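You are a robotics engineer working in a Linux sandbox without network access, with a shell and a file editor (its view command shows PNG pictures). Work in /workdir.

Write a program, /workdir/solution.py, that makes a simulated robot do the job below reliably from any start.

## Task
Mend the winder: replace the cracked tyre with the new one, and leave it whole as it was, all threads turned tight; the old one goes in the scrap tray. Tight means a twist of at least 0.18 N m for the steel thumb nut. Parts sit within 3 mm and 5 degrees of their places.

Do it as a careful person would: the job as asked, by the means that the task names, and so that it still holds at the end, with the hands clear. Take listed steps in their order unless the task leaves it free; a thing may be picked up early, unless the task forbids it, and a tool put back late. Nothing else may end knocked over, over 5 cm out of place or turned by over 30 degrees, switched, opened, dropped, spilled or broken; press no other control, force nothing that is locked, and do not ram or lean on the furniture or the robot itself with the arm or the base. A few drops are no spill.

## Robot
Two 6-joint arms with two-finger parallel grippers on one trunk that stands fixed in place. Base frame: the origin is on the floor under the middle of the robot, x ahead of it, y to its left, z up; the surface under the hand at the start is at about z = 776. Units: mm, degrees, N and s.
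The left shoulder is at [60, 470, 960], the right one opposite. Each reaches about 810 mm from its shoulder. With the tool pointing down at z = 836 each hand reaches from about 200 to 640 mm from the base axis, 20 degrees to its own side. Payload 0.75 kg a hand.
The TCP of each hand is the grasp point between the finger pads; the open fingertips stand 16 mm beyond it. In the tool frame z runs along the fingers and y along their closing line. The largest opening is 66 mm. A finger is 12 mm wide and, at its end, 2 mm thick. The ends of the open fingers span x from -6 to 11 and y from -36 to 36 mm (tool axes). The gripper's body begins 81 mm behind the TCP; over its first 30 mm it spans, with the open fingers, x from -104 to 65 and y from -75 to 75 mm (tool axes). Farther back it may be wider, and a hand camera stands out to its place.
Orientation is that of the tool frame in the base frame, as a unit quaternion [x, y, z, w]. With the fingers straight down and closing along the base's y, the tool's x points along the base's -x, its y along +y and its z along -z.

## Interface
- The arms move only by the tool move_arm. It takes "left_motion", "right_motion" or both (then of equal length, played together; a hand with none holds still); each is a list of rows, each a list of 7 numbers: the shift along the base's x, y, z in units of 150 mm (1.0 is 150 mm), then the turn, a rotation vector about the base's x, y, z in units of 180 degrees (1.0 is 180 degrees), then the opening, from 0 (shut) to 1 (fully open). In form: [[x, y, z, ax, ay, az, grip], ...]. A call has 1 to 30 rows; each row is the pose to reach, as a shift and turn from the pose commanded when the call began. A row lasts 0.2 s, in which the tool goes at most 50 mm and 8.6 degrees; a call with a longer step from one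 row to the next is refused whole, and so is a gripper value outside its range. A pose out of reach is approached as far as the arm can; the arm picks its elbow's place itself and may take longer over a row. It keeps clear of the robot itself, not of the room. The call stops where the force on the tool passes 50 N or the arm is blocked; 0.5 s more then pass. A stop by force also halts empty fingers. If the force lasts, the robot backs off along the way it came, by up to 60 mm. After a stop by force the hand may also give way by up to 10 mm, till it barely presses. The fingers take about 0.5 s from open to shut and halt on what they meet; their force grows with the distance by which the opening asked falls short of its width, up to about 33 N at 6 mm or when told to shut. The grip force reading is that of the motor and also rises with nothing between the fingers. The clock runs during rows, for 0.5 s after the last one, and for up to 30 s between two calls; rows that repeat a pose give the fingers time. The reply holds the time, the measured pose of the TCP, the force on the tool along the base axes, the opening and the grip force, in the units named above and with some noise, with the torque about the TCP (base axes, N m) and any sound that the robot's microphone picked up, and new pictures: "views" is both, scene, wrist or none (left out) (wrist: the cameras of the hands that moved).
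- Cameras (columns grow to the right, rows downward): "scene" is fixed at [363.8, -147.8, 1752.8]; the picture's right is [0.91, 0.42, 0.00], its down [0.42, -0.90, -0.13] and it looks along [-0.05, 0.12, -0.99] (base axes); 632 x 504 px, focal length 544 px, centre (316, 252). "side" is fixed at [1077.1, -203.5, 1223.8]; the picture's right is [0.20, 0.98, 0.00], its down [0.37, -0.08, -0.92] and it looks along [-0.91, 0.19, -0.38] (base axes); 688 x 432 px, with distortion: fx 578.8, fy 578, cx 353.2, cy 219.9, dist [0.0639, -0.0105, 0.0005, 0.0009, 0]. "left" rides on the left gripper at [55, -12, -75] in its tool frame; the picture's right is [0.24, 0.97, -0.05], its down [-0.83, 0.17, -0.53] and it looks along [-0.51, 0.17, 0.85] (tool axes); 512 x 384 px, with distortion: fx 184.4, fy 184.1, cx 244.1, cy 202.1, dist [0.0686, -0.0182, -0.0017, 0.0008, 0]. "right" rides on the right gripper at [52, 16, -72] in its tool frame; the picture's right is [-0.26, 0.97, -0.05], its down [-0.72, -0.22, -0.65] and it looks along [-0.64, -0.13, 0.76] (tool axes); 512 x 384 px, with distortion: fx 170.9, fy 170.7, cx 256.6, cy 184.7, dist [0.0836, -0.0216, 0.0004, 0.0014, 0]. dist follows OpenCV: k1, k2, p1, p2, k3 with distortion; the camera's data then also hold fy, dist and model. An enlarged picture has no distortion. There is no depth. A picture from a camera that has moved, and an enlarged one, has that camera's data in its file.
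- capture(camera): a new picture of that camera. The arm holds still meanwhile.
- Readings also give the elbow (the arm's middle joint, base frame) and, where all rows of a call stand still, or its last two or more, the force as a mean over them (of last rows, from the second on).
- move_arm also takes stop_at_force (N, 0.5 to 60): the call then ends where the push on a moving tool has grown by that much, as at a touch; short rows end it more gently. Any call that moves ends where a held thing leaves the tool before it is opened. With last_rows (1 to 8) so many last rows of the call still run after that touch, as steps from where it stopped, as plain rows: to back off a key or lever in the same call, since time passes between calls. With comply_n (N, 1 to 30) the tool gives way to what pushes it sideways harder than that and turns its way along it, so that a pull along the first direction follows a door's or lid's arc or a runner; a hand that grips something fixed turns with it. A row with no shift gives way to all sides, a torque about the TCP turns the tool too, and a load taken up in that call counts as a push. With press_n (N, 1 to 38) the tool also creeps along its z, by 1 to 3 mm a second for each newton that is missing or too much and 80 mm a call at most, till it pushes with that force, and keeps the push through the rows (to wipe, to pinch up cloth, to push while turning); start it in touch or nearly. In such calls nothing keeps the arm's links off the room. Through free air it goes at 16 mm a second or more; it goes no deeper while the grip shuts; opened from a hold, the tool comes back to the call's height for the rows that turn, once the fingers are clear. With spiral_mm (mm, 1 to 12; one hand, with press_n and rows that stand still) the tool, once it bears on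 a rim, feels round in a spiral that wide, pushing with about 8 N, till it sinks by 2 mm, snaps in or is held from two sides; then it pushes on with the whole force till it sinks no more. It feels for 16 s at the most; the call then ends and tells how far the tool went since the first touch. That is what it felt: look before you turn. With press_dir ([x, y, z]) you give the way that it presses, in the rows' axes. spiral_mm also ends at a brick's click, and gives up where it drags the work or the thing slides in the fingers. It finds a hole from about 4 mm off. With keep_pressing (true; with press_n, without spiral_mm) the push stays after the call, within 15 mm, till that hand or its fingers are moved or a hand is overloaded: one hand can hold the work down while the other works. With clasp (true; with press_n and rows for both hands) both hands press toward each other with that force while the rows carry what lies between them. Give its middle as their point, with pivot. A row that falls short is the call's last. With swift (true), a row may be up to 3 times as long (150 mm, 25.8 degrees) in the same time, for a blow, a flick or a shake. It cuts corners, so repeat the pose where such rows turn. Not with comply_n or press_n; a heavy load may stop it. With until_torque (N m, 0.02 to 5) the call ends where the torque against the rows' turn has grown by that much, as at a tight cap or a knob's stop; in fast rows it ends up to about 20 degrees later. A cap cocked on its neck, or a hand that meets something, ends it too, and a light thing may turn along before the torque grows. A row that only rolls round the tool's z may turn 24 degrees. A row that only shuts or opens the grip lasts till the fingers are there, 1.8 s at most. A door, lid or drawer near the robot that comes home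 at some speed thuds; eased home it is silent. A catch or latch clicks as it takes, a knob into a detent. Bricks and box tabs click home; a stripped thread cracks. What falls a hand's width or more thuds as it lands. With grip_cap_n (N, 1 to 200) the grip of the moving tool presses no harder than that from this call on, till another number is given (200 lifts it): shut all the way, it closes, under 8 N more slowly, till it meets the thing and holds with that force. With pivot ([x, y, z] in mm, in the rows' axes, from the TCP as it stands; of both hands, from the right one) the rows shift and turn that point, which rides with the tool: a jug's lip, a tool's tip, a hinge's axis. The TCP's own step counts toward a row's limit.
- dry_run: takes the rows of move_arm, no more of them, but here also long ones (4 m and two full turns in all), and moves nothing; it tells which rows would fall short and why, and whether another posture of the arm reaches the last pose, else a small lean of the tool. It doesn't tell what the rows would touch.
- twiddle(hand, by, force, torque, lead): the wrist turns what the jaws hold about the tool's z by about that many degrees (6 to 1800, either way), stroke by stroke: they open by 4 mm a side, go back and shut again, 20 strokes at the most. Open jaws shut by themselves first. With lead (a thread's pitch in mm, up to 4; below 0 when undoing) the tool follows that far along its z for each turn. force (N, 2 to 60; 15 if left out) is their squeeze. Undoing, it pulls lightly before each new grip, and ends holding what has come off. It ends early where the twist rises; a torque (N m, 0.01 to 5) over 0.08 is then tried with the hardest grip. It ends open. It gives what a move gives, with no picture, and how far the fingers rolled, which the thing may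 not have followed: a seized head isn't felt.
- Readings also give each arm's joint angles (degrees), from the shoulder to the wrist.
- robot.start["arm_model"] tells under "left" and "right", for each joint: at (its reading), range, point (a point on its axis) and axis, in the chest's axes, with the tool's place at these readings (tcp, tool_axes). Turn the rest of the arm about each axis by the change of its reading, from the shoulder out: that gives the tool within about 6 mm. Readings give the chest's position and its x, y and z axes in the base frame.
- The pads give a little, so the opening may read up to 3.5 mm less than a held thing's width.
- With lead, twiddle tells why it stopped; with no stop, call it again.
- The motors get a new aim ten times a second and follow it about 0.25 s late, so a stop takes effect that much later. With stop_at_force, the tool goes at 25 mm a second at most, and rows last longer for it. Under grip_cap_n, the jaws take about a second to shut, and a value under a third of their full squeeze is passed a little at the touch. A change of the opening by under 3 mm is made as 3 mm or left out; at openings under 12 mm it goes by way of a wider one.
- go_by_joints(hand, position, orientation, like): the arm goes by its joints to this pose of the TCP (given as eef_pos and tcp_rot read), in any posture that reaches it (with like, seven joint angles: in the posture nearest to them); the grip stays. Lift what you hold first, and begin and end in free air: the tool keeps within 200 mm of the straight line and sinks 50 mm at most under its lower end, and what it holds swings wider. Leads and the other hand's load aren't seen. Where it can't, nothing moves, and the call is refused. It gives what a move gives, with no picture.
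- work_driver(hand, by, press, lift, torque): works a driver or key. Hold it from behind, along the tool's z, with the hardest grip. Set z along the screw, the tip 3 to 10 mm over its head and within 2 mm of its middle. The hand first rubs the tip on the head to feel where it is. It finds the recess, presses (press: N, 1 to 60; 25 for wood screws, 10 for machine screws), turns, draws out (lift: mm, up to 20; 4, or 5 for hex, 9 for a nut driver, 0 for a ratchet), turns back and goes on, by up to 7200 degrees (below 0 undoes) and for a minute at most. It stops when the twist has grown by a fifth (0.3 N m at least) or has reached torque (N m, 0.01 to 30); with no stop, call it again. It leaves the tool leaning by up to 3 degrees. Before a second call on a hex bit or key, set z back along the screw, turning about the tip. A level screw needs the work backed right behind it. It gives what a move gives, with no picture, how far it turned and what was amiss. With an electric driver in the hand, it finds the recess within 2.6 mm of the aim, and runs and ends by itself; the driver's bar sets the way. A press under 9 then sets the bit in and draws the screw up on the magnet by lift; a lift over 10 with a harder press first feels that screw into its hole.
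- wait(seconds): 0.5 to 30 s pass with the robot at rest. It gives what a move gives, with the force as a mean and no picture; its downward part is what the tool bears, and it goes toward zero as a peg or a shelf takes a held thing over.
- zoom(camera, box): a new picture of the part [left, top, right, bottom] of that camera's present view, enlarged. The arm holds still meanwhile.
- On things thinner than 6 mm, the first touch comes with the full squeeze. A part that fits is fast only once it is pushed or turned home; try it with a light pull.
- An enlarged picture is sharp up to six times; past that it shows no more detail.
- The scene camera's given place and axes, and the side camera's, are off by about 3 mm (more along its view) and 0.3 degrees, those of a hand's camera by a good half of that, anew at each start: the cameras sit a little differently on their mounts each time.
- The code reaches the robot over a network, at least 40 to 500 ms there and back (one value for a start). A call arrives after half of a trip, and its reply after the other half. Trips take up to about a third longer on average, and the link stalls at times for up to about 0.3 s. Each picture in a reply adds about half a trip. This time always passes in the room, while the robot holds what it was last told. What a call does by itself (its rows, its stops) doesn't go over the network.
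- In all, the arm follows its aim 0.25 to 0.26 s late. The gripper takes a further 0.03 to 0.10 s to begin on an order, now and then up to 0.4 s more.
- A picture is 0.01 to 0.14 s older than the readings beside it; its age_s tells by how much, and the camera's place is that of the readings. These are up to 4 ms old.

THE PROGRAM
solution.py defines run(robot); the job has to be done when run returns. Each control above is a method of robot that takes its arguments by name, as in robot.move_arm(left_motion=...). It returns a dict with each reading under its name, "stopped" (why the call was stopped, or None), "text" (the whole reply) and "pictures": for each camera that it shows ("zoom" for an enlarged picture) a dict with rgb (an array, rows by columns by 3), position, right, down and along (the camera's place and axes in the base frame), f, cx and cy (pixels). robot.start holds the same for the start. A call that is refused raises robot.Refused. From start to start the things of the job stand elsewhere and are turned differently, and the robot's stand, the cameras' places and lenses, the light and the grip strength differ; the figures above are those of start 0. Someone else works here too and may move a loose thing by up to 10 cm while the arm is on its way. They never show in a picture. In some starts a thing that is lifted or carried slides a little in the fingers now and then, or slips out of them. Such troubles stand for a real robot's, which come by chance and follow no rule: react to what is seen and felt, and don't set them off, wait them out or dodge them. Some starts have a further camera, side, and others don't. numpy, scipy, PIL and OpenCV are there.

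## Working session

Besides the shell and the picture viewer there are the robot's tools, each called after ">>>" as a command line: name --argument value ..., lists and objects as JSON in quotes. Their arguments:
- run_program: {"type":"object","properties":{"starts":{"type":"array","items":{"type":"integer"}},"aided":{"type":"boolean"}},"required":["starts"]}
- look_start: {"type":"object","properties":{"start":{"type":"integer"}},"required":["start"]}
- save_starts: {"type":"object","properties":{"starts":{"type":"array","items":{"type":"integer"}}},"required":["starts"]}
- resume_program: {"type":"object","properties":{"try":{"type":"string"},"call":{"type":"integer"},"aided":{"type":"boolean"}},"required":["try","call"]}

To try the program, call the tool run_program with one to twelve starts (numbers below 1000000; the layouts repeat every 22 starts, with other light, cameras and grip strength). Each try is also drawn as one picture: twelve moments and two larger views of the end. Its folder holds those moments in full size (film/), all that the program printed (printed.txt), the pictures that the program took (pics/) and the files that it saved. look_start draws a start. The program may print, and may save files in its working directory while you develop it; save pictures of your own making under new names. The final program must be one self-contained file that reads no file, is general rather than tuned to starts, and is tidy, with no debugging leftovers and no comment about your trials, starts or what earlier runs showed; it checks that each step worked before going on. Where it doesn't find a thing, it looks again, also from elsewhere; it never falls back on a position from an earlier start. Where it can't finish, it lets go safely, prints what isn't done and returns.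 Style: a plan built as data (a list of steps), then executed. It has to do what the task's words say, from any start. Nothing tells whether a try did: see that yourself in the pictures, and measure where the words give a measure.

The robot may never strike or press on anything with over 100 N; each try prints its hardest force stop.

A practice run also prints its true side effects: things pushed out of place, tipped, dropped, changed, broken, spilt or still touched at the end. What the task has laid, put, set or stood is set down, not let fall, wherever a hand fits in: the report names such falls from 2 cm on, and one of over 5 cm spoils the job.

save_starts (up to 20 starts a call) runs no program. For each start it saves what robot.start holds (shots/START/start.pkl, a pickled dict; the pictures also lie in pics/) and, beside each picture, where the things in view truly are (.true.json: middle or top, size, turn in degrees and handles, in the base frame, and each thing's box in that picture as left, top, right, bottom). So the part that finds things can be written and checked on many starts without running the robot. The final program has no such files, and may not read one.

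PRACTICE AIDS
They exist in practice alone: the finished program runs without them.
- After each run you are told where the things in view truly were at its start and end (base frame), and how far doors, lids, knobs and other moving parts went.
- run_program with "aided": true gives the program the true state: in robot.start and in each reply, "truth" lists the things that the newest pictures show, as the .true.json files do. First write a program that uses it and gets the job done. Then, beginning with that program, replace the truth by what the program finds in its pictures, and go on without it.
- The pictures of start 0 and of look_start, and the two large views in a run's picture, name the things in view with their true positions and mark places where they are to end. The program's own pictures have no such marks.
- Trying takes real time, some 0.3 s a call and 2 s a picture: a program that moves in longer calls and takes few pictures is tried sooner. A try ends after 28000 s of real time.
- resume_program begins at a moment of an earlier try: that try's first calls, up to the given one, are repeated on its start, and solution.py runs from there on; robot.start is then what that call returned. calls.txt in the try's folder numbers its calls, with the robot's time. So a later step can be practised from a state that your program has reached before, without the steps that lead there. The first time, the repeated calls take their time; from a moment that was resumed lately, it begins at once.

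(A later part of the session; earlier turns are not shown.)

```bash
cd /workdir && cat src/40_bench.py
```

```text
# ---------------------------------------------------------------- knowing where things are

class Bench:
    """The winder, the tray and the parts, as the cameras last showed them."""

    def __init__(self, robot):
        self.robot = robot
        self.arms = [Arm(robot, side) for side in ("left", "right")]
        self.main = None                    # the arm that is nearer to the spindle
        self.fixed = {name: View(picture) for name, picture in robot.start["pictures"].items()
                      if name in ("scene", "side")}
        self.parts = {part.name: part for part in parts_list()}
        self.nut = self.parts["thumb nut"]
        self.body = winder_body() + spindle_shape()
        self.table, self.size, self.eye_height = TABLE_GUESS, 1.0, None
        self.winder = self.tray = None
        self.lost = True                    # the winder has to be looked for
        self.bare = None                    # rows of x, y and the room round that place

    def on_spindle(self, level):
        return raised(self.winder, level * self.size)

    def place_of(self, part):
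        return part.pose if part.level is None else self.on_spindle(part.level)

    def level_of(self, T):
        return (T[2, 3] - self.table) / self.size

    def off_spindle(self, T):
        return norm((T - self.winder)[:2, 3])

    def stack(self):
        return [part for part in self.parts.values() if part.level is not None]

    def winder_shape(self):
        return self.body + [part.cover(part.level) for part in self.stack()]

    def match(self, view, solids, T, freedom, search, tries=2):
        found = fit(view, solids, sized(T, self.size), (*freedom, 0), search, tries)
        return found._replace(pose=sized(found.pose, 1 / self.size))

    # Getting about

    def aloft(self, T, height=ALOFT):
        return raised(T, self.table + height - T[2, 3])

    def rise(self, arm):
        if arm.tool[2, 3] < self.table + ALOFT - 8:
            arm.travel(self.aloft(arm.tool), step=8)

    def park(self, *arms):
        for arm in arms or self.arms:
            if not arm.parked:
                self.rise(arm)
                arm.travel(arm.over(pose(arm.chain.shoulder * (1, 1.1, 1) + (240, 0, 40)), pose(R=DOWN)))
                arm.parked = True

    def go_above(self, arm, T, height=ALOFT):
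        self.park(*(other for other in self.arms if other is not arm))
        self.rise(arm)
        arm.travel(self.aloft(T, height))

    def look(self, camera, point=None, radius=None):
        return View(photograph(self.robot, camera, self.fixed[camera], point, radius))

    def look_past_load(self, arm, margin=5.0):
        view = arm.look()
        if arm.load:
            view.screens.append((arm.load.cover(margin=margin), sized(arm.load_pose, self.size)))
        return view

    def outlooks(self):
        """Ways of looking over the table: the fixed cameras, then the free hands from several places."""
        self.park()
        for camera in sorted(self.fixed):
            yield partial(self.look, camera)
        for arm in self.arms:
            for x, y in () if arm.load else ((420, 90), (460, 280), (330, 330)):
                place = pose((x, np.copysign(y, arm.chain.shoulder[1]), 0))
                self.go_above(arm, arm.over(place, pose(R=DOWN)), 190)
                yield arm.look

    # The winder

    def find_winder(self):
        for look in self.outlooks():
            guesses = [raised(guess, -16) for guess in Chart(look(), self.table + 16).winder_guesses()]
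            view = look((guesses[0] + guesses[1])[:3, 3] / 2 + 20 * UP, 125)
            found = max((fit(view, self.winder_shape(), sized(guess, self.size), (8, 8, 0, 0.5, 0.5, 6, 4), 10)
                         for guess in guesses), key=lambda f: f.support)
            if found.support > SURE:
                if not any(arm.calibrated for arm in self.arms):
                    self.size, self.eye_height = norm(found.pose[:3, 0]), view.eye[2] - self.table
                self.winder = pose((*found.pose[:2, 3], self.table), turn(UP, heading(found.pose[:, 0])))
                self.main = min(self.arms, key=lambda arm: arm.radius(self.winder[:3, 3]))
                self.lost = False
                return
        raise Setback("the winder is not to be seen")

    def sight(self, arm, search=0.0):
        """Fit the winder in the hand's view. That gives its place, and the tool's true tilt and height."""
        view, freedom = self.look_past_load(arm, 0), (20, 20, 20, 8, 8, 8)
        fits = [self.match(view, self.winder_shape(), self.winder, freedom, search or 6, 3 if search else 1)]
        if fits[0].support < SURE + 0.1:
            guesses = [raised(guess, -16) for guess in Chart(view, self.table + 16).winder_guesses()]
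            fits += [self.match(view, self.winder_shape(), guess, freedom, 30, 3) for guess in [fits[0].pose] + guesses]
        found = max(fits, key=lambda f: f.support)
        if found.support < SURE or angle(found.pose[:3, 2], UP) > 12:
            self.lost = True
            raise Setback("the winder is not where it was")
        tool, relative = arm.tool, inv(arm.tool) @ found.pose
        tool = pose(tool[:3, 3], swing(found.pose[:3, 2], UP) @ tool[:3, :3])
        arm.learn(raised(tool, self.table - (tool @ relative)[2, 3]))
        self.winder = arm.tool @ relative

    def visit(self, arm, hold, roll):
        """Go over the spindle, wherever it has got to."""
        for _ in range(3):
            expected = self.winder
            self.go_above(arm, arm.over(expected, hold, roll))
            self.sight(arm, search=15)
            if self.off_spindle(expected) < 15:
                return
        raise Setback("the winder doesn't stay put")

    def calibrate(self, arm):
        """Before an arm's first job: set its camera by the fingertips and its readings by the winder."""
        if arm.calibrated:
            return
        self.go_above(arm, arm.over(self.winder, pose(R=DOWN)), ALOFT + 36)
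        arm.calibrate_camera()
        self.sight(arm, search=30)
        if not any(other.calibrated for other in self.arms):
            self.size *= 1 + arm.error[2] / self.eye_height
            self.table -= arm.error[2]
            self.winder[2, 3], arm.error[2] = self.table, 0.0
        if arm is self.main:
            self.find_wrist_axis(arm)
        arm.calibrated = True

    def find_wrist_axis(self, arm):
        """Shift the camera's place until the stud seems to stand still while the wrist rolls."""
        arm.travel(self.aloft(arm.over(self.winder, pose(R=DOWN))), step=8)
        rows, seen = [], []
        for roll in (120, 0, -120):
            arm.roll_to(roll)
            self.sight(arm, search=10)
            rows.append(np.hstack([np.eye(2), -arm.tool[:2, :2]]))
            seen.append(self.winder[:2, 3])
        x, y = np.linalg.lstsq(np.vstack(rows), np.concatenate(seen), rcond=None)[0][2:]
        ray = (0, 0, self.level_of(arm.tool) - STUD_TOP) - arm.mount[:3, 3]
        arm.mount = pose((x, y, ray[2] * (ray[:2] @ (x, y)) / (ray[:2] @ ray[:2]))) @ arm.mount

    # The tray and free places

    def spot_tray(self, view):
        found = Chart(view, self.table + 16).tray()
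        self.tray = None if found is None else raised(found, -12)
        return found is not None

    def find_tray(self):
        if not any(self.spot_tray(look()) for look in self.outlooks()):
            raise Setback("the scrap tray is not to be seen")

    def find_bare_places(self):
        """Chart the bare places on the table that the main arm reaches with ease."""
        for look in self.outlooks():
            chart = Chart(look(), self.table)
            room = chart.room(self.winder[:3, 3])
            usable = (room > 32) & (np.abs(self.main.radius(chart.points) - 430) < 150)
            if usable.sum() > 200:
                self.bare = np.c_[chart.points[usable, :2], room[usable]]
                return
        raise Setback("there is no bare place on the table")

    def free_place(self, arm):
        """The best place for this arm to lay a part on: roomy, near the winder and within reach."""
        if self.bare is None:
            self.find_bare_places()
        points, room = self.bare[:, :2], self.bare[:, 2]
        for part in self.parts.values():
            if part.pose is not None:
                room = np.minimum(room, norm(points - part.pose[:2, 3], axis=1) - part.radius)
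        stretch = sum(np.maximum(user.radius(points) - 535, 0) for user in (arm, self.main))
        appeal = np.minimum(room, 55) - 0.12 * norm(points - self.winder[:2, 3], axis=1) - 0.3 * stretch
        best = np.argmax(appeal - 1000 * (room < 30))
        if room[best] < 30:
            self.bare = None
            raise Setback("there is no free place on the table")
        return pose((*points[best], self.table))

    # The parts

    def resting_point(self, eye, point, part):
        """Where the middle of a part that is seen towards this point would be: over the winder or the table."""
        plate, motor = self.body[:2]
        top = max([37.5] + [other.level + other.height for other in self.stack()])
        floors = [(top, -18, 18)] + [(block.high[2], block.low[:2], block.high[:2]) for block in (motor, plate)]
        for level, low, high in floors + [(3, -np.inf, np.inf)]:
            z = self.table + (level + part.middle[2]) * self.size
            middle = eye + (point - eye) * (eye[2] - z) / (eye[2] - point[2])
            local = apply(inv(sized(self.winder, self.size)), middle)[:2]
            if np.all((low < local) & (local < high)):
                return middle

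    def recognise(self, view, part, guess, search):
        """The part's pose in this view, if it is near the guess. A wide search tries all ways that it may lie."""
        guesses = [guess]
        if search > 10:
            guesses += [part.centred(apply(guess, part.middle), R) for R in part.ways_to_lie()]
        freedom = (10, 10, 10, 12, 12, 0)
        fits = sorted((self.match(view, part.shape, T, freedom, search, 1) for T in guesses), key=merit)
        found = max(fits + [self.match(view, part.shape, f.pose, freedom, 5) for f in fits[-3:]], key=merit)
        if found.support < SURE or found.weakest < SURE / 2 or not merit(found):
            return None
        if part.reversible and found.pose[2, 2] < 0:
            return part.centred(apply(found.pose, part.middle), found.pose[:3, :3] @ DOWN)
        return found.pose

    def is_double(self, view, part, point):
        """Whether this view shows another round thing of the part's size at this point."""
        rounds = [(other.radius, apply(self.place_of(other), other.middle)) for other in self.parts.values()
                  if self.place_of(other) is not None]
        rounds += [(drum.radius, apply(sized(self.winder, self.size), (*drum.at, drum.top)))
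                   for drum in self.body if isinstance(drum, Drum) and (drum.at.any() or not self.stack())]
        return any(norm(view.project(point) - view.project(middle)) < 0.7 * radius * view.pixels_per_mm(middle)
                   for radius, middle in rounds if abs(radius - part.radius) < 2)

    def seek(self, look, part):
        """Look for a part in all that one camera shows."""
        view, height, radius = look(), self.table + part.height, part.radius * self.size
        chart = Chart(view, height)
        points = chart.rounds(radius, part.tint, 3)
        for earlier in self.fixed.values():
            if norm(earlier.eye - view.eye) < 1:
                points += chart.news(Chart(earlier, height), radius, part.tint, 8)
        for point in points:
            middle = self.resting_point(view.eye, point, part)
            if not self.is_double(view, part, middle):
                place = self.recognise(look(middle, 55), part, part.centred(middle, np.eye(3)), 15)
                if place is not None and not self.is_double(view, part, apply(place, part.middle)):
                    part.pose = place
                    return True
        return False

    def find(self, part):
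        part.pose = None
        if not any(self.seek(look, part) for look in self.outlooks()):
            raise Setback(f"the {part.name} is not to be seen")

    def locate(self, arm, part, search):
        """Measure a part's pose with the hand that hovers over it."""
        expected = apply(self.place_of(part), part.middle)
        if part.level is None:
            part.pose = self.recognise(arm.look(expected, part.radius + 15 + search), part, part.pose, search)
        else:
            self.sight(arm, search)
        place = self.place_of(part)
        if place is None or norm((apply(place, part.middle) - expected)[:2]) > search + 8:
            raise Setback(f"the {part.name} is not where it was")

    def gauge(self, arm, part, play):
        """The fit of the topmost part on the spindle, which has this much play there."""
        guess = self.place_of(part)
        stud = can(3, 0, max(STUD_TOP - part.level, 1))
        view = arm.look(apply(guess, part.middle), part.radius + 18)
        return self.match(view, part.shape + [stud], guess, (play, play, 5, 3 * play, 3 * play, 0), 4, 1)

    def inspect_load(self, arm):
        """Measure how the part sits in the fingers now. Returns its pose."""
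        part, guess = arm.load, arm.load_pose
        guess = guess @ pose(R=turn(UP, heading(arm.hold[:, 1]) - 90))
        view = arm.look(apply(guess, part.middle), part.radius + 18)
        found = self.match(view, part.shape, guess, (4, 1, 4, 2, 6, 0), 6)
        if found.support > SURE - 0.1:
            arm.hold = inv(found.pose) @ arm.tool
        return arm.load_pose

    def load_level(self, arm):
        self.sight(arm)
        return self.level_of(self.inspect_load(arm))
```

```bash
cd /workdir && cat src/50_job.py
```

```text
# ---------------------------------------------------------------- choosing grasps

Grasp = namedtuple("Grasp", "arm roll lean")


def lean_of(hold):
    return np.degrees(np.arctan2(-hold[2, 0], -hold[2, 2]))


def tilt_left(hold):
    """How far a part that is held so stays tilted when the hand leans as far as it may to right it."""
    return lean_of(hold) - np.clip(lean_of(hold), LEANS[0] - 2, LEANS[-1] + 2)


def eased(part, hold):
    """The tool's pose over the place where it lays a part down, as near upright as the hold allows."""
    R = turn(hold[:3, 1], tilt_left(hold))
    return part.centred(part.rise(R) * UP, R) @ hold


class Planner(Bench):
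    """Chooses which arm takes a part, and how. Leaning the hand lengthens its reach and rights tilted parts."""

    def opening_for(self, part):
        return 2 * part.radius * self.size + 13

    def obstacles(self, part):
        """Points on the winder, on the tray's rim and on the parts other than this one."""
        points = np.vstack([solid.edges[::2, 0] for solid in self.body] + [(*SPOOL, 65), (-78.6, -27, 40)])
        groups = [apply(sized(self.winder, self.size), points)]
        groups += [apply(sized(self.place_of(other), self.size), other.shape[0].edges[::3, 0])
                   for other in self.parts.values() if other is not part and self.place_of(other) is not None]
        if self.tray is not None:
            rim = circle(80)[:, :2]
            rim = rim / np.abs(rim).max(1, keepdims=True) * (TRAY_HALF - 5)
            groups.append(apply(self.tray, np.c_[rim, np.full(len(rim), 20)]))
        return np.vstack(groups)

    def judge(self, part, more_obstacles=()):
        """A function that tells how awkward a pose of the tool is for an arm that handles this part."""
        hand = hand_shape(2 * part.radius * self.size, self.opening_for(part))
        obstacles = np.vstack([self.obstacles(part), *more_obstacles])

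        def awkwardness(arm, T):
            spare = arm.chain.spare_reach(T)
            if spare < -10:
                return HOPELESS - spare
            twist, bend, roll = arm.chain.wrist_angles(T)
            if twist > 70 or not 18 < bend < 118 or roll > 163:
                return HOPELESS
            points = apply(inv(T), obstacles)
            cramp = sum(max(1 - hull.distance(points) / wish, 0) ** 2 for hull, wish in zip(hand, (6, 6, 14, 14)))
            return 40 * cramp + 12 * (max(30 - spare, 0) / 20) ** 2 + 40 * max(7 - spare, 0) + roll / 45

        return awkwardness

    def grasp_pose(self, part, grasp, offset=None):
        """The tool's pose for gripping a part across its rim, where it lies now."""
        place = self.place_of(part)
        middle, axis = apply(place, part.middle), place[:3, 2]
        R = turn(UP, grasp.arm.bearing(middle) + grasp.roll) @ turn(LEFT, -grasp.lean) @ DOWN
        R = swing(R[:, 1], R[:, 1] - axis * (axis @ R[:, 1])) @ R
        if offset is None:
            offset = ON_AXIS if part is self.nut and axis @ R[:, 2] < -0.99 else PAD_MIDDLE
        depth = min(part.thickness / 2 - 1, (part.rise(place) - 1.2 - 5 * abs(R[2, 0])) / -R[2, 2])
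        return pose(middle, R) @ pose((-offset, 0, depth - FINGERTIP))

    def best_roll(self, arm, place, hold, awkwardness):
        """How awkward this hold is at this place at best, and the roll for that."""
        return min((awkwardness(arm, arm.over(place, hold, roll)), roll) for roll in ROLLS)

    def best_grasp(self, part, destination, arms, awkwardness):
        """The grasp that suits both the part's place and its destination, and leaves it most nearly upright."""
        @lru_cache(maxsize=None)
        def delivery(arm, lean):
            hold = pose(part.middle, turn(LEFT, -lean) @ DOWN) @ pose((-PAD_MIDDLE, 0, 2 - FINGERTIP))
            trouble = self.best_roll(arm, destination, eased(part, hold), awkwardness)[0]
            if tilt_left(hold) or part is self.nut and (lean or arm is not self.main):
                trouble = DETOUR
            return min(trouble, DETOUR) + abs(tilt_left(hold)) + abs(lean) / 3

        def effort(grasp):
            T = self.grasp_pose(part, grasp)
            lean = 4 * round(lean_of(inv(self.place_of(part)) @ T) / 4)
            return awkwardness(grasp.arm, T) + 60 * abs(T[2, 1]) + 900 * T[2, 1] ** 2 + delivery(grasp.arm, lean)

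        best = min(itertools.starmap(Grasp, itertools.product(arms, ROLLS, LEANS)), key=effort)
        if effort(best) > HOPELESS / 2:
            if part.level is None:
                part.pose = None
            raise Setback(f"no hand gets at the {part.name}")
        return best


# ---------------------------------------------------------------- handling parts

class Handler(Planner):
    """Picks parts up and puts them down."""

    def grip(self, arm, part):
        arm.set_grip(0)
        if abs(arm.width + 1 - 2 * part.radius * self.size) > 3.5:
            arm.set_grip(self.opening_for(part))
            raise Setback(f"the fingers missed the {part.name}")

    def release(self, arm, part):
        if arm.load:
            part.pose, arm.load = arm.load_pose, None
        arm.bear(0)
        arm.set_grip(self.opening_for(part))

    def board_beside(self, arm, part):
        """Points on the spare tyre's board, if the part lies against it rather than on it."""
        if part.level is not None or self.level_of(part.pose) > 5.5 and angle(part.pose[:3, 2], UP) < 6:
            return []
        board = Chart(arm.look(), self.table + 8).wood()
        distance = norm(board[:, :2] - part.pose[:2, 3], axis=1) - part.radius * self.size
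        near = board[(distance > 4) & (distance < 30)]
        return near if len(near) > 200 else []

    def pick_up(self, part, destination):
        """Get a part into the hand that can best take it to the destination. Returns that arm."""
        for arm in self.arms:
            if arm.load is part:
                return arm
        if self.place_of(part) is None:
            self.find(part)
        grasp = self.best_grasp(part, destination, self.arms, self.judge(part))
        arm = grasp.arm
        self.calibrate(arm)
        self.rise(arm)
        arm.opening = self.opening_for(part)
        self.go_above(arm, self.grasp_pose(part, grasp))
        self.locate(arm, part, 22)
        grasp = self.best_grasp(part, destination, [arm], self.judge(part, self.board_beside(arm, part)))
        clear = part.rise(self.place_of(part)) + 10
        arm.travel(self.aloft(self.grasp_pose(part, grasp)))
        arm.travel(raised(self.grasp_pose(part, grasp), clear + 6), step=8)
        self.locate(arm, part, 8)
        arm.settle(raised(self.grasp_pose(part, grasp), clear), 1.0, 3.0)
        self.locate(arm, part, 8)
        arm.travel(raised(self.grasp_pose(part, grasp), 2), step=4)
        arm.settle(self.grasp_pose(part, grasp))
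        self.grip(arm, part)
        if not self.lift(arm, part):
            raise Setback(f"the {part.name} doesn't come off the spindle")
        return arm

    def lift(self, arm, part):
        """Lift the gripped part. Returns False if it stays fast on the spindle."""
        arm.load, arm.hold = part, inv(self.place_of(part)) @ arm.tool
        part.pose = part.level = None
        return self.draw_off(arm)

    def draw_off(self, arm):
        """Take the load off the spindle if it is on it. If a light pull doesn't free it, let go and return False."""
        part, place = arm.load, arm.load_pose
        level = self.level_of(place)
        if self.off_spindle(place) > part.radius or level > part.entry + 1:
            return True
        for height in (3.5, 4.5):
            before = level
            if not self.lost:
                arm.creep(raised(arm.tool, height), 6)
                level = self.load_level(arm)
            if level < before + height / 2 and level < part.entry + 1:
                arm.bear(3)
                self.release(arm, part)
                part.pose, part.level = None, self.level_of(place)
                return False
        arm.creep(raised(arm.tool, max(part.entry + 3 - level, 0)), 12, steer=30)
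        return True

    def rise(self, arm):
        part = arm.load
        if part and not self.draw_off(arm):
            raise Setback(f"the {part.name} is fast on the spindle")
        super().rise(arm)

    def bring(self, arm, place):
        """Carry the load over a place. Returns the roll that suits that place."""
        hold = eased(arm.load, arm.hold)
        roll = self.best_roll(arm, place, hold, self.judge(arm.load))[1]
        self.go_above(arm, arm.over(place, hold, roll))
        return roll

    def set_down(self, arm, place, roll):
        """Lower the load till the surface bears it, let go, and see how it lies."""
        part = arm.load
        arm.travel(arm.over(raised(place, 28), eased(part, arm.hold), roll), step=10)
        self.inspect_load(arm)
        goal = arm.over(place, eased(part, arm.hold), roll)
        arm.travel(raised(goal, 9), step=5)
        if arm.creep(raised(goal, -12), 2) < 1:
            self.bare = self.tray = None
            raise Setback(f"nothing bears the {part.name} there")
        self.release(arm, part)
        arm.travel(raised(arm.tool, 40), step=5)
        self.locate(arm, part, 22 if tilt_left(arm.hold) else 8)

    def put_by(self, arm):
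        """Lay the load on a free place of the table."""
        part, place = arm.load, self.free_place(arm)
        roll = self.bring(arm, place)
        chart = Chart(self.look_past_load(arm), self.table)
        if np.sum(norm(chart.points[chart.clutter()] - place[:3, 3], axis=1) < part.radius + 8) > 40:
            self.bare = None
            raise Setback("something has been put on the free place")
        self.set_down(arm, place, roll)

    def fetch(self, part, destination):
        """Pick a part up, and lay it by for a better grasp till it can be delivered. Returns arm and roll."""
        for _ in range(5):
            arm = self.pick_up(part, destination)
            trouble, roll = self.best_roll(arm, destination, arm.hold, self.judge(part))
            askew = part is self.nut and (arm is not self.main or abs(lean_of(arm.hold)) > 5)
            if trouble < DETOUR and not tilt_left(arm.hold) and not askew:
                return arm, roll
            self.put_by(arm)
        raise Setback(f"no grasp of the {part.name} will do")

    def lay_aside(self, part):
        self.put_by(self.pick_up(part, self.free_place(self.main)))

    def in_tray(self, part):
        return np.all(np.abs(apply(inv(self.tray), part.pose[:3, 3])) < (*(TRAY_HALF - 16), 25))

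    def scrap(self, part):
        if self.tray is None:
            self.find_tray()
        arm, expected = self.fetch(part, self.tray)[0], self.tray
        self.bring(arm, expected)
        if not self.spot_tray(self.look_past_load(arm)) or norm((self.tray - expected)[:2, 3]) > 25:
            self.tray = None
            raise Setback("the scrap tray is not where it was")
        self.set_down(arm, self.tray, self.bring(arm, self.tray))
        if not self.in_tray(part):
            raise Setback(f"the {part.name} is not inside the tray")

    def offer(self, arm, roll):
        """Line the load up with the spindle and lower it over its guide, feeling about if it catches."""
        part = arm.load
        self.visit(arm, arm.hold, roll)
        self.inspect_load(arm)
        for level in sorted({STUD_TOP + 8, part.entry + 8}, reverse=True):
            goal = arm.over(self.on_spindle(level), arm.hold, roll)
            arm.travel(goal, step=5)
            arm.settle(goal, 1.5, 3.0)
            self.sight(arm)
        for aside in np.vstack([np.zeros((2, 3)), circle(5)]):
            for height, across in ((3, 0.8), (2.5, 0.4)):
                self.load_level(arm)
                arm.settle(arm.over(pose(aside) @ self.on_spindle(part.entry + height), arm.hold, roll), across)
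            arm.creep(arm.over(pose(aside) @ self.on_spindle(part.seat - 4), arm.hold, roll), 3)
            level = self.load_level(arm)
            if level < part.entry - 1.8 and self.off_spindle(arm.load_pose) < 5:
                return level
            arm.creep(raised(arm.tool, part.entry + 5 - level), 10)
        self.put_by(arm)
        raise Setback(f"the {part.name} doesn't go on")

    def mount(self, part):
        """Put a tyre or the disc on the spindle, and see that it sits there."""
        arm, roll = self.fetch(part, self.on_spindle(part.seat))
        level = self.offer(arm, roll)
        if level > part.seat + 1:
            arm.creep(raised(arm.tool, part.seat - level - 2), 16)
        self.release(arm, part)
        arm.travel(raised(arm.tool, part.height + 6), step=4)
        part.pose, part.level = None, part.seat
        self.sight(arm)
        found = self.gauge(arm, part, 1.0)
        if (found.support < SURE - 0.1 or abs(self.level_of(found.pose) - part.seat) > 2
                or self.off_spindle(found.pose) > 2.2 or angle(found.pose[:3, 2], UP) > 4):
            part.level = None
            raise Setback(f"the {part.name} doesn't sit right")


# ---------------------------------------------------------------- the repair

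class Mender(Handler):
    """Works the thumb nut, always bearing down on it so that the light winder stays put.

    A nut that runs freely is spun in long strokes on the wrist's axis. There it is near the edge
    of the pads, so a tight nut is wrung in short strokes from their middle instead.
    """
    SPIN, WRING = 160, 40                   # half the length of a stroke
    SPIN_PRESS, WRING_PRESS = 4.0, 6.5

    def __init__(self, robot):
        super().__init__(robot)
        self.drift = np.zeros(3)            # how far the strokes have walked the winder from its place
        self.home = None

    def survey(self):
        self.park()
        self.fixed = {camera: self.look(camera) for camera in self.fixed}
        self.find_winder()
        self.find_tray()
        self.find(self.parts["new tyre"])
        self.find_bare_places()

    def gauge_nut(self, arm):
        found = self.gauge(arm, self.nut, 0.25)
        self.nut.pose, self.nut.level = None, max(self.level_of(found.pose), self.nut.seat)
        if found.support < SURE - 0.12:
            self.nut.level = None
            raise Setback("the thumb nut is not on the stud")

    def reach_nut(self):
        """Bring the main arm's open fingers down round the nut, unless they are there. Returns that arm."""
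        arm = self.main
        if norm((arm.tool - self.place_of(self.nut))[:3, 3]) > 25:
            self.calibrate(arm)
            arm.opening = self.opening_for(self.nut)
            self.visit(arm, pose(R=DOWN), 0)
            self.home = self.winder[:3, 3] - self.drift
            self.gauge_nut(arm)
            goal = self.grasp_pose(self.nut, Grasp(arm, 0, 0))
            arm.settle(raised(goal, 16), 1.5, 3.0)
            arm.travel(raised(goal, 2), step=4)
        return arm

    def take_nut(self, arm, roll, offset, press):
        """With the open fingers round the nut, roll to the start of a stroke, grip and bear down."""
        if arm.opening < self.opening_for(self.nut):
            self.release(arm, self.nut)
        arm.roll_to(roll)
        self.sight(arm)
        self.drift = self.winder[:3, 3] - self.home
        self.gauge_nut(arm)
        arm.settle(self.grasp_pose(self.nut, Grasp(arm, roll, 0), offset), 0.6, 1.3)
        self.grip(arm, self.nut)
        arm.bear(press)

    def loosen(self):
        arm = self.reach_nut()
        for _ in range(8):
            self.take_nut(arm, -self.WRING, PAD_MIDDLE, self.WRING_PRESS)
            twists = []
            for _ in range(4):
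                arm.wring(-self.WRING / 2)
                twists.append(arm.twist(-1))
            self.release(arm, self.nut)
            if np.mean(twists[1:]) < TIGHT / 2:
                return
        raise Setback("the thumb nut doesn't come loose")

    def unscrew(self):
        """Turn the nut off the stud, trying it with a light pull once it may be free. It ends in the hand."""
        nut, arm = self.nut, self.main
        if nut.level is None:
            return
        self.loosen()
        for _ in range(20):
            self.take_nut(arm, -self.SPIN, ON_AXIS, self.SPIN_PRESS)
            nut.level -= PITCH * arm.roll(-2 * self.SPIN) / 360
            if nut.level < nut.seat + 3:
                self.release(arm, nut)
            else:
                arm.bear(0)
                if self.lift(arm, nut):
                    return
        raise Setback("the thumb nut doesn't come off")

    def start_thread(self):
        """Set the nut on the stud and give it its first turn."""
        arm = self.fetch(self.nut, self.on_spindle(self.nut.seat))[0]
        self.offer(arm, self.SPIN)
        arm.bear(self.SPIN_PRESS)
        turned = arm.roll(2 * self.SPIN, step=12, until_torque=0.15)
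        if arm.reply["stopped"]:
            arm.roll(-turned)
            raise Setback("the thumb nut binds")
        level = self.load_level(arm)
        if level > self.nut.entry - 1.8:
            raise Setback("the thread didn't take")
        self.release(arm, self.nut)
        self.nut.pose, self.nut.level = None, level

    def screw_on(self):
        """Spin the nut down till it begins to bear on the disc."""
        nut = self.nut
        if nut.level is None:
            self.start_thread()
        arm = self.reach_nut()
        for _ in range(14):
            self.take_nut(arm, self.SPIN, ON_AXIS, self.SPIN_PRESS)
            near = nut.level < nut.seat + 2
            nut.level -= PITCH * arm.roll(2 * self.SPIN, step=11 if near else 22, until_torque=0.09) / 360
            seated = near and arm.reply["stopped"]
            self.release(arm, nut)
            if seated:
                return
        self.unscrew()
        raise Setback("the thumb nut doesn't run down")

    def slide_back(self):
        """If the strokes have walked the winder far, slide it back by the nut."""
        for _ in range(3):
            if norm(self.drift) > 18 and self.nut.level is not None:
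                arm = self.reach_nut()
                self.take_nut(arm, 90, PAD_MIDDLE, 0)
                arm.travel(pose(-self.drift) @ arm.tool, step=3)
                self.release(arm, self.nut)
                self.sight(arm, search=15)
                self.drift = self.winder[:3, 3] - self.home

    def tighten(self):
        """Wring the nut in small steps till its twist is well beyond tight; single readings are noisy.

        The margin shrinks from stroke to stroke, for slippery pads may not reach the first one.
        """
        if self.nut.level is None:
            self.screw_on()
        arm, held = self.reach_nut(), 0.0
        for margin in np.linspace(2.2, 1.5, 8):
            self.take_nut(arm, self.WRING, PAD_MIDDLE, self.WRING_PRESS)
            twists = []
            while held < margin * TIGHT and len(twists) < 2 * self.WRING / 5:
                arm.wring(5)
                twists.append(arm.twist())
                held = max(held, sum(twists[-4:]) / 4)
            self.release(arm, self.nut)
            if held >= margin * TIGHT:
                print(f"The thumb nut holds {held:.2f} N m.")
                return
        raise Setback("the thumb nut doesn't get tight")

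    def review(self):
        """See that the nut is down on the stack and that the cracked tyre still lies in the tray."""
        self.visit(self.main, pose(R=DOWN), 0)
        self.gauge_nut(self.main)
        if abs(self.nut.level - self.nut.seat) > 2:
            raise Setback("the thumb nut stands proud")
        cracked = self.parts["cracked tyre"]
        self.find_tray()
        self.find(cracked)
        if not self.in_tray(cracked):
            self.scrap(cracked)

    def withdraw(self):
        """Lay down what the hands hold, open them and take them clear."""
        for arm in self.arms:
            if arm.load:
                self.put_by(arm)
            elif arm.opening == 0:
                self.release(arm, self.nut)
        self.park()


# ---------------------------------------------------------------- the plan

Step = namedtuple("Step", "what action parts")

PLAN = [
    Step("find the winder, the tray and the new tyre", Mender.survey, []),
    Step("unscrew the thumb nut", Mender.unscrew, []),
    Step("lay the thumb nut aside", Mender.lay_aside, ["thumb nut"]),
    Step("lay the clamp disc aside", Mender.lay_aside, ["clamp disc"]),
    Step("put the cracked tyre in the scrap tray", Mender.scrap, ["cracked tyre"]),
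    Step("fit the new tyre", Mender.mount, ["new tyre"]),
    Step("put the clamp disc back", Mender.mount, ["clamp disc"]),
    Step("screw the thumb nut on", Mender.screw_on, []),
    Step("keep the winder in its place", Mender.slide_back, []),
    Step("tighten the thumb nut", Mender.tighten, []),
    Step("look the work over", Mender.review, []),
    Step("take the hands clear", Mender.withdraw, []),
]
ATTEMPTS = 8


def carry_out(mender, step):
    """Try a step a few times over. Returns whether it has worked."""
    for attempt in range(ATTEMPTS):
        try:
            if attempt and mender.lost:
                mender.find_winder()
            step.action(mender, *(mender.parts[name] for name in step.parts))
            return True
        except (Setback, mender.robot.Refused) as setback:
            print(f"{step.what}: {setback}")
    return False


def run(robot):
    mender = Mender(robot)
    for number, step in enumerate(PLAN):
        if not carry_out(mender, step):
            carry_out(mender, PLAN[-1])
            print("Not done: " + "; ".join(rest.what for rest in PLAN[number:-1] or [step]))
            return
    print("The winder is mended.")
```

```bash
cd /workdir && ls dev runs && cat dev/rec.py dev/x_slip.py dev/fc.py dev/fv.py dev/near.py dev/sum.py dev/ev.py dev/util.py
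```

```text
dev:
an1.py
an2.py
an3.py
an4.py
an5.py
an6.py
bundle.py
c1.py
c2.py
cal.pkl
e1.py
e2.py
ed.py
ev.py
f1.py
fc.py
fv.py
kin.py
lay.py
m1.py
m2.py
m3.py
m4.py
near.py
rec.py
smoke.py
stiff.py
sum.py
tight.py
tplot.py
tri.py
util.py
x.py
x_slip.py
x_strip.py
xc.py

runs:
003_start0
004_start0
005_start0
005_start10
005_start12
006_start12
007_start1
008_start3
009_start0
010_start0
011_start0
012_start0
013_start0
014_start0
015_start0
016_start11
016_start19
016_start2
016_start28
016_start5
016_start7
017_start0
017_start12
017_start15
018_start0
018_start1
018_start10
018_start11
018_start2
018_start3
018_start4
018_start5
018_start6
018_start7
018_start8
018_start9
019_start12
019_start15
019_start2
019_start8
020_start12
020_start15
020_start2
020_start8
021_start10
021_start11
021_start13
021_start14
021_start15
021_start16
021_start17
021_start18
021_start19
021_start20
021_start21
021_start24
022_start15
022_start16
022_start19
022_start21
022_start3
022_start4
022_start6
022_start7
# ---- dev recorder ----
import pickle as _pk, traceback as _tb, sys as _sys, os as _os, time as _time
np.set_printoptions(precision=1,suppress=True,linewidth=250)
_LOG=None
def _log(*a): print(*a,file=_LOG,flush=True)
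class _Rec:
    def __init__(s,robot):
        s._r=robot; s.start=robot.start; s.Refused=robot.Refused; s.log=[('start',{},s._pack(robot.start))]; s.n=0; s.truth={}
    def _pack(s,r):
        if not isinstance(r,dict): return r
        r=dict(r)
        r['pictures']={c:{**p,'rgb':None} for c,p in (r.get('pictures') or {}).items()}
        return r
    def __getattr__(s,n):
        f=getattr(s._r,n)
        def g(**k):
            try: r=f(**k)
            except s.Refused as e: _log('REFUSED',n,e); raise
            s.n+=1; s.log.append((n,k,s._pack(r)))
            for t in r.get('truth') or []: s.truth[t['name']]=t
            if r.get('stopped'): _log('      STOP',r['stopped'])
            for l in r['text'].split('\n'):
                if 'sound' in l or 'heard' in l: _log('      SOUND',l)
            return r
        return g
_FITS=[]
def _wrap(cls,name,after):
    f=getattr(cls,name)
    def g(self,*a,**k):
        n=REC.n
        r=f(self,*a,**k); t=after(self,r,n,*a,**k)
        if t: _log(f'{REC.n:4d} {name}',*t)
        return r
    setattr(cls,name,g)
def _rel(T):
    W=M.winder if M.winder is not None else pose()
    return f'{T[:3,3]-W[:3,3]} tilt {np.degrees(T[:2,2])}'
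def _st(a): return f"{a.side[0]} {_rel(a.tool)} j6 {a.joints[5]:.0f} F{a.reading('ft_force')} tw {a.twist():.2f} w {a.width} sp {a.chain.spare_reach(a.read):.0f}"
_fit=fit
def fit(view,solids,T,freedom,*a,**k):
    r=_fit(view,solids,T,freedom,*a,**k);who=_sys._getframe(1).f_code.co_name
    for d in(2,3,4):
        if who in('match','<genexpr>','<listcomp>'):who=_sys._getframe(d).f_code.co_name
    if who=='recognise' and _FITS and _FITS[-1]['n']==REC.n and _FITS[-1]['support']>=r.support-.02:return r
    if not hasattr(view,'png'): view.png=cv2.imencode('.png',view.rgb)[1]
    _FITS.append(dict(n=REC.n,who=who,view={k:v for k,v in view.__dict__.items() if k not in('rgb','smooth')},solids=solids,T=T,freedom=freedom,a=a,k=k,pose=r.pose,support=r.support))
    _log(f'{REC.n:4d}    fit#{len(_FITS)-1} {who} {r.support:.2f} n{r.count} moved {(inv(T)@r.pose)[:3,3]} {rotvec(sized(r.pose,1/norm(r.pose[:3,0]))[:3,:3]@sized(T,1/norm(T[:3,0]))[:3,:3].T)}')
    return r
def _hold(a): H=inv(a.hold);return f'in hand {H[:3,3]} {np.degrees(H[:2,2])}'
_wrap(Arm,'settle',lambda s,r,n,g,*a:(REC.n-n,'calls miss',difference(g,s.tool),_st(s)))
_wrap(Arm,'travel',lambda s,r,n,*g,**k:('miss',difference(g[-1],s.tool),_st(s)))
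_wrap(Arm,'creep',lambda s,r,n,*g,**k:(REC.n-n,'calls left %.1f'%r,_st(s)))
_wrap(Arm,'roll',lambda s,r,n,*g,**k:('%.0f'%r,_st(s)))
_wrap(Arm,'wring',lambda s,r,n,*g,**k:(_st(s),))
_wrap(Arm,'set_grip',lambda s,r,n,*g,**k:(_st(s),s.reading('finger_force')))
_wrap(Bench,'sight',lambda s,r,n,a,*g,**k:('err',a.error,'W',s.winder[:3,3],'%.1f'%heading(s.winder[:,0])))
_wrap(Bench,'calibrate',lambda s,r,n,a:REC.n>n and ('table %.1f size %.3f'%(s.table,s.size),'mount',a.mount[:3,3]))
_wrap(Arm,'calibrate_camera',lambda a,r,n:('mount',a.mount[:3,3]))
_wrap(Bench,'inspect_load',lambda s,r,n,a:(_hold(a),_rel(a.tool@inv(a.hold))))
_wrap(Bench,'gauge',lambda s,r,n,*a:(_rel(r.pose),'level %.2f'%s.level_of(r.pose)))
_wrap(Planner,'best_grasp',lambda s,r,n,p,*a,**k:(r[0].side,r[1:],p.name,_rel(s.place_of(p)),'%.0f'%angle(s.place_of(p)[:3,2],UP),_tr(p.name)))
_wrap(Arm,'bear',lambda s,r,n,f:(f,_st(s)))
_wrap(Bench,'recognise',lambda s,r,n,v,p,*a:(p.name,None if r is None else (apply(r,p.middle),'%.0f'%angle(r[:3,2],UP)),_tr(p.name)))
def _tr(name): return [('TRUE',t.get('centre'),t.get('tilt')) for k,t in REC.truth.items() if name in k]
def _state(m):
    ps=list(m.parts.values())
    return dict(m={k:v for k,v in m.__dict__.items() if k not in('robot','arms','fixed','parts','body','main','nut')},fixed={k:{a:b for a,b in v.__dict__.items() if a not in('smooth','png')} for k,v in m.fixed.items()},
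        arms=[{k:(v.name if k=='load' and v else v) for k,v in a.__dict__.items() if k not in('robot','chain','lens','reply')} for a in m.arms],
        main=m.arms.index(m.main) if m.__dict__.get('main') else None,
        parts={p.name:{k:v for k,v in p.__dict__.items() if k in('pose','level')} for p in ps})
_carry=carry_out;_CK={}
def carry_out(m,step):
    global M;M=m;i=_PLAN.index(step)
    _CK[i]=(REC.n,_pk.dumps(_state(m)));_log(f'== {i} {step.what} call {REC.n}');t=_time.process_time()
    if i==STOP_AT: raise SystemExit
    r=_carry(m,step);_log('   cpu %.0f'%(_time.process_time()-t))
    for k,t in REC.truth.items():
        if k in('steel thumb nut','brass clamp disc','cracked tyre','new tyre','table bobbin winder') and (not step.parts or step.parts[0] in k or 'winder' in k):_log('   truth',k,t.get('centre'),t.get('yaw'),t.get('tilt'))
    return r
_print=print
def print(*a,**k):
    _print(*a,**k)
    if 'file' not in k:_log('!!',REC.n,*a)
_run=run;_PLAN=list(PLAN)
def run(robot):
    global REC,_LOG,Mender
    _LOG=open('trace.txt','w');REC=rec=_Rec(robot);first=dict(robot.start)
    try:
        if RESUME:
            first,ck=_pk.load(open(f'/workdir/runs/{RESUME[0]}/ck.pkl','rb'));rec.n,st=ck[RESUME[1]];st=_pk.loads(st)
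            now,rec.start=rec.start,first;m=Mender(rec);m.__dict__.update(st['m'])
            for a,d in zip(m.arms,st['arms']):
                a.__dict__.update(d);a.load=m.parts.get(a.load);a.reply=now if 'left_eef_pos' in now else None
            if m.arms[0].reply is None:
                r=rec.wait(seconds=.5)
                for a in m.arms:a.reply=r
            for k,d in st['fixed'].items():m.fixed[k].__dict__.update(d);m.fixed[k].smooth=cv2.GaussianBlur(d['rgb'].astype(np.float32),(0,0),.8)
            if st.get('main') is not None:m.main=m.arms[st['main']]
            for n,d in st['parts'].items():m.parts[n].__dict__.update(d)
            PLAN[:]=_PLAN[RESUME[1]:];Mender=lambda r:m
        _run(rec)
    except SystemExit: pass
    except Exception: print(_tb.format_exc())
    finally:
        _pk.dump(rec.log,open('log.pkl','wb'));_pk.dump((first,_CK),open('ck.pkl','wb'))
        plain=lambda s:(type(s).__name__,s.__dict__)
        for f in _FITS:f['solids']=[plain(s) for s in f['solids']];f['view']['screens']=[(plain(s),w) for s,w in f['view']['screens']]
        _pk.dump(_FITS,open('fits.pkl','wb'))
_send=Arm.send;_SL={};_RNG=[]
def _slipsend(self,changes,**o):
    if not _RNG:_RNG.append(np.random.default_rng(int(abs(sum(self.robot.start['left_eef_pos']))*10)+SEED))
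    rng=_RNG[0]
    if self.load and _sys._getframe(2).f_code.co_name=='travel' and _SL.get(self.load.name,0)<SLIPS and M.level_of(self.load_pose)>50:
        hit=np.nonzero(rng.random(len(changes))<P_ROW)[0]
        if len(hit):
            r=hit[0];_SL[self.load.name]=_SL.get(self.load.name,0)+1
            ch=list(changes[:r+3])+[changes[-1]]*max(r+3-len(changes),0)
            rows=[[*map(float,c/self.ROW_UNITS),0 if i<r else (2*self.load.radius+8)/66] for i,c in enumerate(ch)]
            self.robot.move_arm(**{self.side+'_motion':rows})
            reply=dict(self.robot.move_arm(**{self.side+'_motion':[[0]*7]*4}));reply['stopped']='injected'
            t=_tr(self.load.name)
            _log('      INJECT',REC.n,self.load.name,t,t and apply(inv(M.winder),t[0][1]))
            return self.take_reply(reply,self.aim)
    return _send(self,changes,**o)
Arm.send=_slipsend
SEED,SLIPS,P_ROW=0,2,0.12
# like fv but cropped on the fit, raw and drawn
import sys;sys.path.insert(0,'/workdir/dev')
from fv import *
def crop(v,solids,T,text,both=True,size=250):
    c=apply(T,(0,0,6));u=v.project(c);r=(solids[0].radius*1.3+8)*v.pixels_per_mm(c);k=size/2/r
    M=np.array([[k,0,size/2-k*u[0]],[0,k,size/2-k*u[1]]]);raw=cv2.warpAffine(np.ascontiguousarray(v.rgb[:,:,::-1]),M,(size,size),flags=cv2.INTER_CUBIC);im=raw.copy()
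    p,t,o=visible_outline(v,solids,T)
    for q in v.project(apply(T,p))*k+M[:,2]:cv2.circle(im,(int(q[0]*8),int(q[1]*8)),8,(0,255,0),-1,cv2.LINE_AA,3)
    cv2.putText(im,text,(3,14),0,.45,(0,255,255),1)
    return np.hstack([raw,im]) if both else im
if __name__=='__main__':
    ims=[]
    for a in sys.argv[1:]:
        if 'start' in a:run=a
        else:
            f=getfit(run,int(a));ims.append(crop(f['view'],f['solids'],f['pose'],f"{run[4:]} #{a} {f['support']:.2f}"))
    sheet(ims,3,500,ratio=.5)
# fv.py run fit# fit# ... : draws recorded fits
import sys;sys.path.insert(0,'/workdir/dev')
from util import *
import util
def solid(t):
    s=object.__new__(getattr(util,t[0]));s.__dict__.update(t[1]);return s
_C={}
def fits(run):
    if run not in _C:_C[run]=pickle.load(open(f'/workdir/runs/{run}/fits.pkl','rb'))
    return _C[run]
def getfit(run,i):
    f=dict(fits(run)[i]);v=object.__new__(View);v.__dict__.update(f['view']);v.rgb=cv2.imdecode(v.png,1)
    v.smooth=cv2.GaussianBlur(v.rgb.astype(np.float32),(0,0),.8);v.screens=[(solid(s),w) for s,w in v.screens]
    f['view']=v;f['solids']=[solid(s) for s in f['solids']];return f
if __name__=='__main__':
    ims=[];raw=False
    for a in sys.argv[1:]:
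        if a=='raw':raw=not raw
        elif 'start' in a:run=a
        else:
            f=getfit(run,int(a));ims.append(draw(f['view'],[] if raw else [(f['solids'],f['pose'])],2,f"{run} #{a} {f['who']} {f['support']:.2f}"))
    c=1 if len(ims)==1 else 2 if len(ims)<5 else 3 if len(ims)<10 else 4
    sheet(ims,c,min(1000,1500//c))
# near.py run name [from] : recognise calls whose guess lies near the true place
import sys;sys.path.insert(0,'/workdir/dev')
from fv import *
def truths(run,name):
    L=pickle.load(open(f'/workdir/runs/{run}/log.pkl','rb'));out=[];t=None
    for n,k,r in L:
        for x in r.get('truth') or []:
            if name in x['name']:t=x
        out.append(t)
    return out
def cases(run,name,frm=0):
    P=[p for p in parts_list() if name in p.name][0];T=truths(run,name);F=fits(run)
    for i,f in enumerate(F):
        if f['who'] not in('recognise',) or f['n']<frm or (i+1<len(F) and F[i+1]['n']==f['n']):continue
        s=f['solids'][0][1]
        if abs(s['radius']-P.radius)>1 or s['contrast']!=P.shape[0].contrast:continue
        t=T[f['n']];yield i,f,t,norm((apply(f['T'],P.middle)-t['centre'])[:2]),P
if __name__=='__main__':
    for i,f,t,d,P in cases(sys.argv[1],sys.argv[2],int((sys.argv[3:]+[0])[0])):
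        if d<30 or f['support']>.55:print(f"#{i} call {f['n']} eye z {f['view']['eye'][2]:.0f} off {d:.0f} true tilt {t['tilt']} fit {f['support']:.2f} tilt {angle(f['pose'][:3,2],UP):.0f} err",(apply(f['pose'],P.middle)-t['centre']).round())
# sum.py RUNNO : one line per start
import sys,glob,re,pickle,numpy as np
for d in sorted(glob.glob(f'/workdir/runs/{int(sys.argv[1]):03d}_start*'),key=lambda d:int(d.split('start')[-1])):
    tr=open(d+'/trace.txt').read()
    W=[(np.array(eval(a)),float(b)) for a,b in re.findall(r'truth table bobbin winder (\[.*?\]) (\S+)',tr)]
    st=[int(x) for x in re.findall(r'== \d+ .* call (\d+)',tr)]
    print(d.split('/')[-1],'calls',np.diff(st),'drift',[int(np.linalg.norm(w[0]-W[0][0])) for w in W[1:2]+W[7:10]],W and W[-1][1]-W[0][1],'cpu',sum(map(int,re.findall(r'cpu (\d+)',tr))))
    for l in tr.split('\n'):
        if (l.startswith('!!') and 'is mended' not in l) or 'SOUND' in l or 'REFUSED' in l or 'INJECT' in l or ('STOP' in l and 'torque grew' not in l):print('     ',l.strip()[:170])
# ev.py run from to name... : truth of things per call
import sys,pickle
L=pickle.load(open(f'/workdir/runs/{sys.argv[1]}/log.pkl','rb'))
for i in range(int(sys.argv[2]),min(len(L),int(sys.argv[3])+1)):
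    n,k,r=L[i];S='left' if 'left_motion' in k or k.get('hand')=='left' else 'right'
    t=[(x['name'].split()[-1],x.get('centre'),x.get('yaw'),x.get('tilt')) for x in r.get('truth') or [] if any(a in x['name'] for a in sys.argv[4:])]
    print(i,n,len(k.get(S+'_motion',[])) or '',r.get('clock') or '',r.get(S+'_eef_pos') or '',r.get(S+'_grip_width') or '',*t,(r.get('stopped') or '')[:60])
import pickle,glob,json,sys,time
for f in sorted(glob.glob('/workdir/src/*.py')): exec(compile(open(f).read(),f,'exec'))
np.set_printoptions(precision=2,suppress=True,linewidth=200)
def load(run,st='*'):
    d=glob.glob(f'/workdir/runs/{int(run):03d}_start{st}')[0]
    L=pickle.load(open(d+'/log.pkl','rb'))
    for n,k,r in L:
        if isinstance(r,dict):
            for p in r.get('pictures',{}).values(): p['rgb']=cv2.imdecode(p['rgb'],1)
    return L
def tool(r,S): return pose(r[S+'_eef_pos'],Rotation.from_quat(r[S+'_tcp_rot']).as_matrix())
def draw(view,items,k=2,text='',crop=None):
    im=cv2.resize(np.ascontiguousarray(view.rgb[:,:,::-1]),None,fx=k,fy=k,interpolation=cv2.INTER_CUBIC)
    for (solids,T),col in zip(items,[(0,255,0),(255,0,255),(0,255,255),(0,0,255)]):
        p,t,o=visible_outline(view,solids,T)
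        for u in (view.project(apply(T,p))+.5)*k-.5: cv2.circle(im,(int(u[0]*8),int(u[1]*8)),6,col,-1,cv2.LINE_AA,3)
    if crop is not None: im=np.ascontiguousarray(im[int(crop[1]*k):int(crop[3]*k),int(crop[0]*k):int(crop[2]*k)])
    cv2.putText(im,text,(5,22),0,.7,(0,255,255),2)
    return im
def sheet(ims,cols=3,w=640,out='/workdir/m.png',ratio=.75):
    h=int(w*ratio);o=[]
    for im in ims:
        k=min(w/im.shape[1],h/im.shape[0]);im=cv2.resize(im,None,fx=k,fy=k,interpolation=cv2.INTER_AREA)
        c=np.zeros((h,w,3),np.uint8);c[:im.shape[0],:im.shape[1]]=im[:h,:w];o.append(c)
    while len(o)%cols:o.append(o[0]*0)
    cv2.imwrite(out,np.vstack([np.hstack(o[j:j+cols]) for j in range(0,len(o),cols)]))
```

```bash
cd /workdir && python3 dev/fc.py 022_start19 42 022_start3 44 62 110 022_start6 44 74 022_start16 47 49 022_start3 118 && cat shots/3/*scene*.true.json | head -c 2500; ls shots/3 shots/3/*
```

```text
shots/3/start.pkl

shots/3:
pics
start.pkl

shots/3/pics:
000_left.json
000_left.png
000_left.true.json
000_right.json
000_right.png
000_right.true.json
000_scene.json
000_scene.png
000_scene.true.json
000_side.json
000_side.png
000_side.true.jsoncat: 'shots/3/*scene*.true.json': No such file or directory
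```

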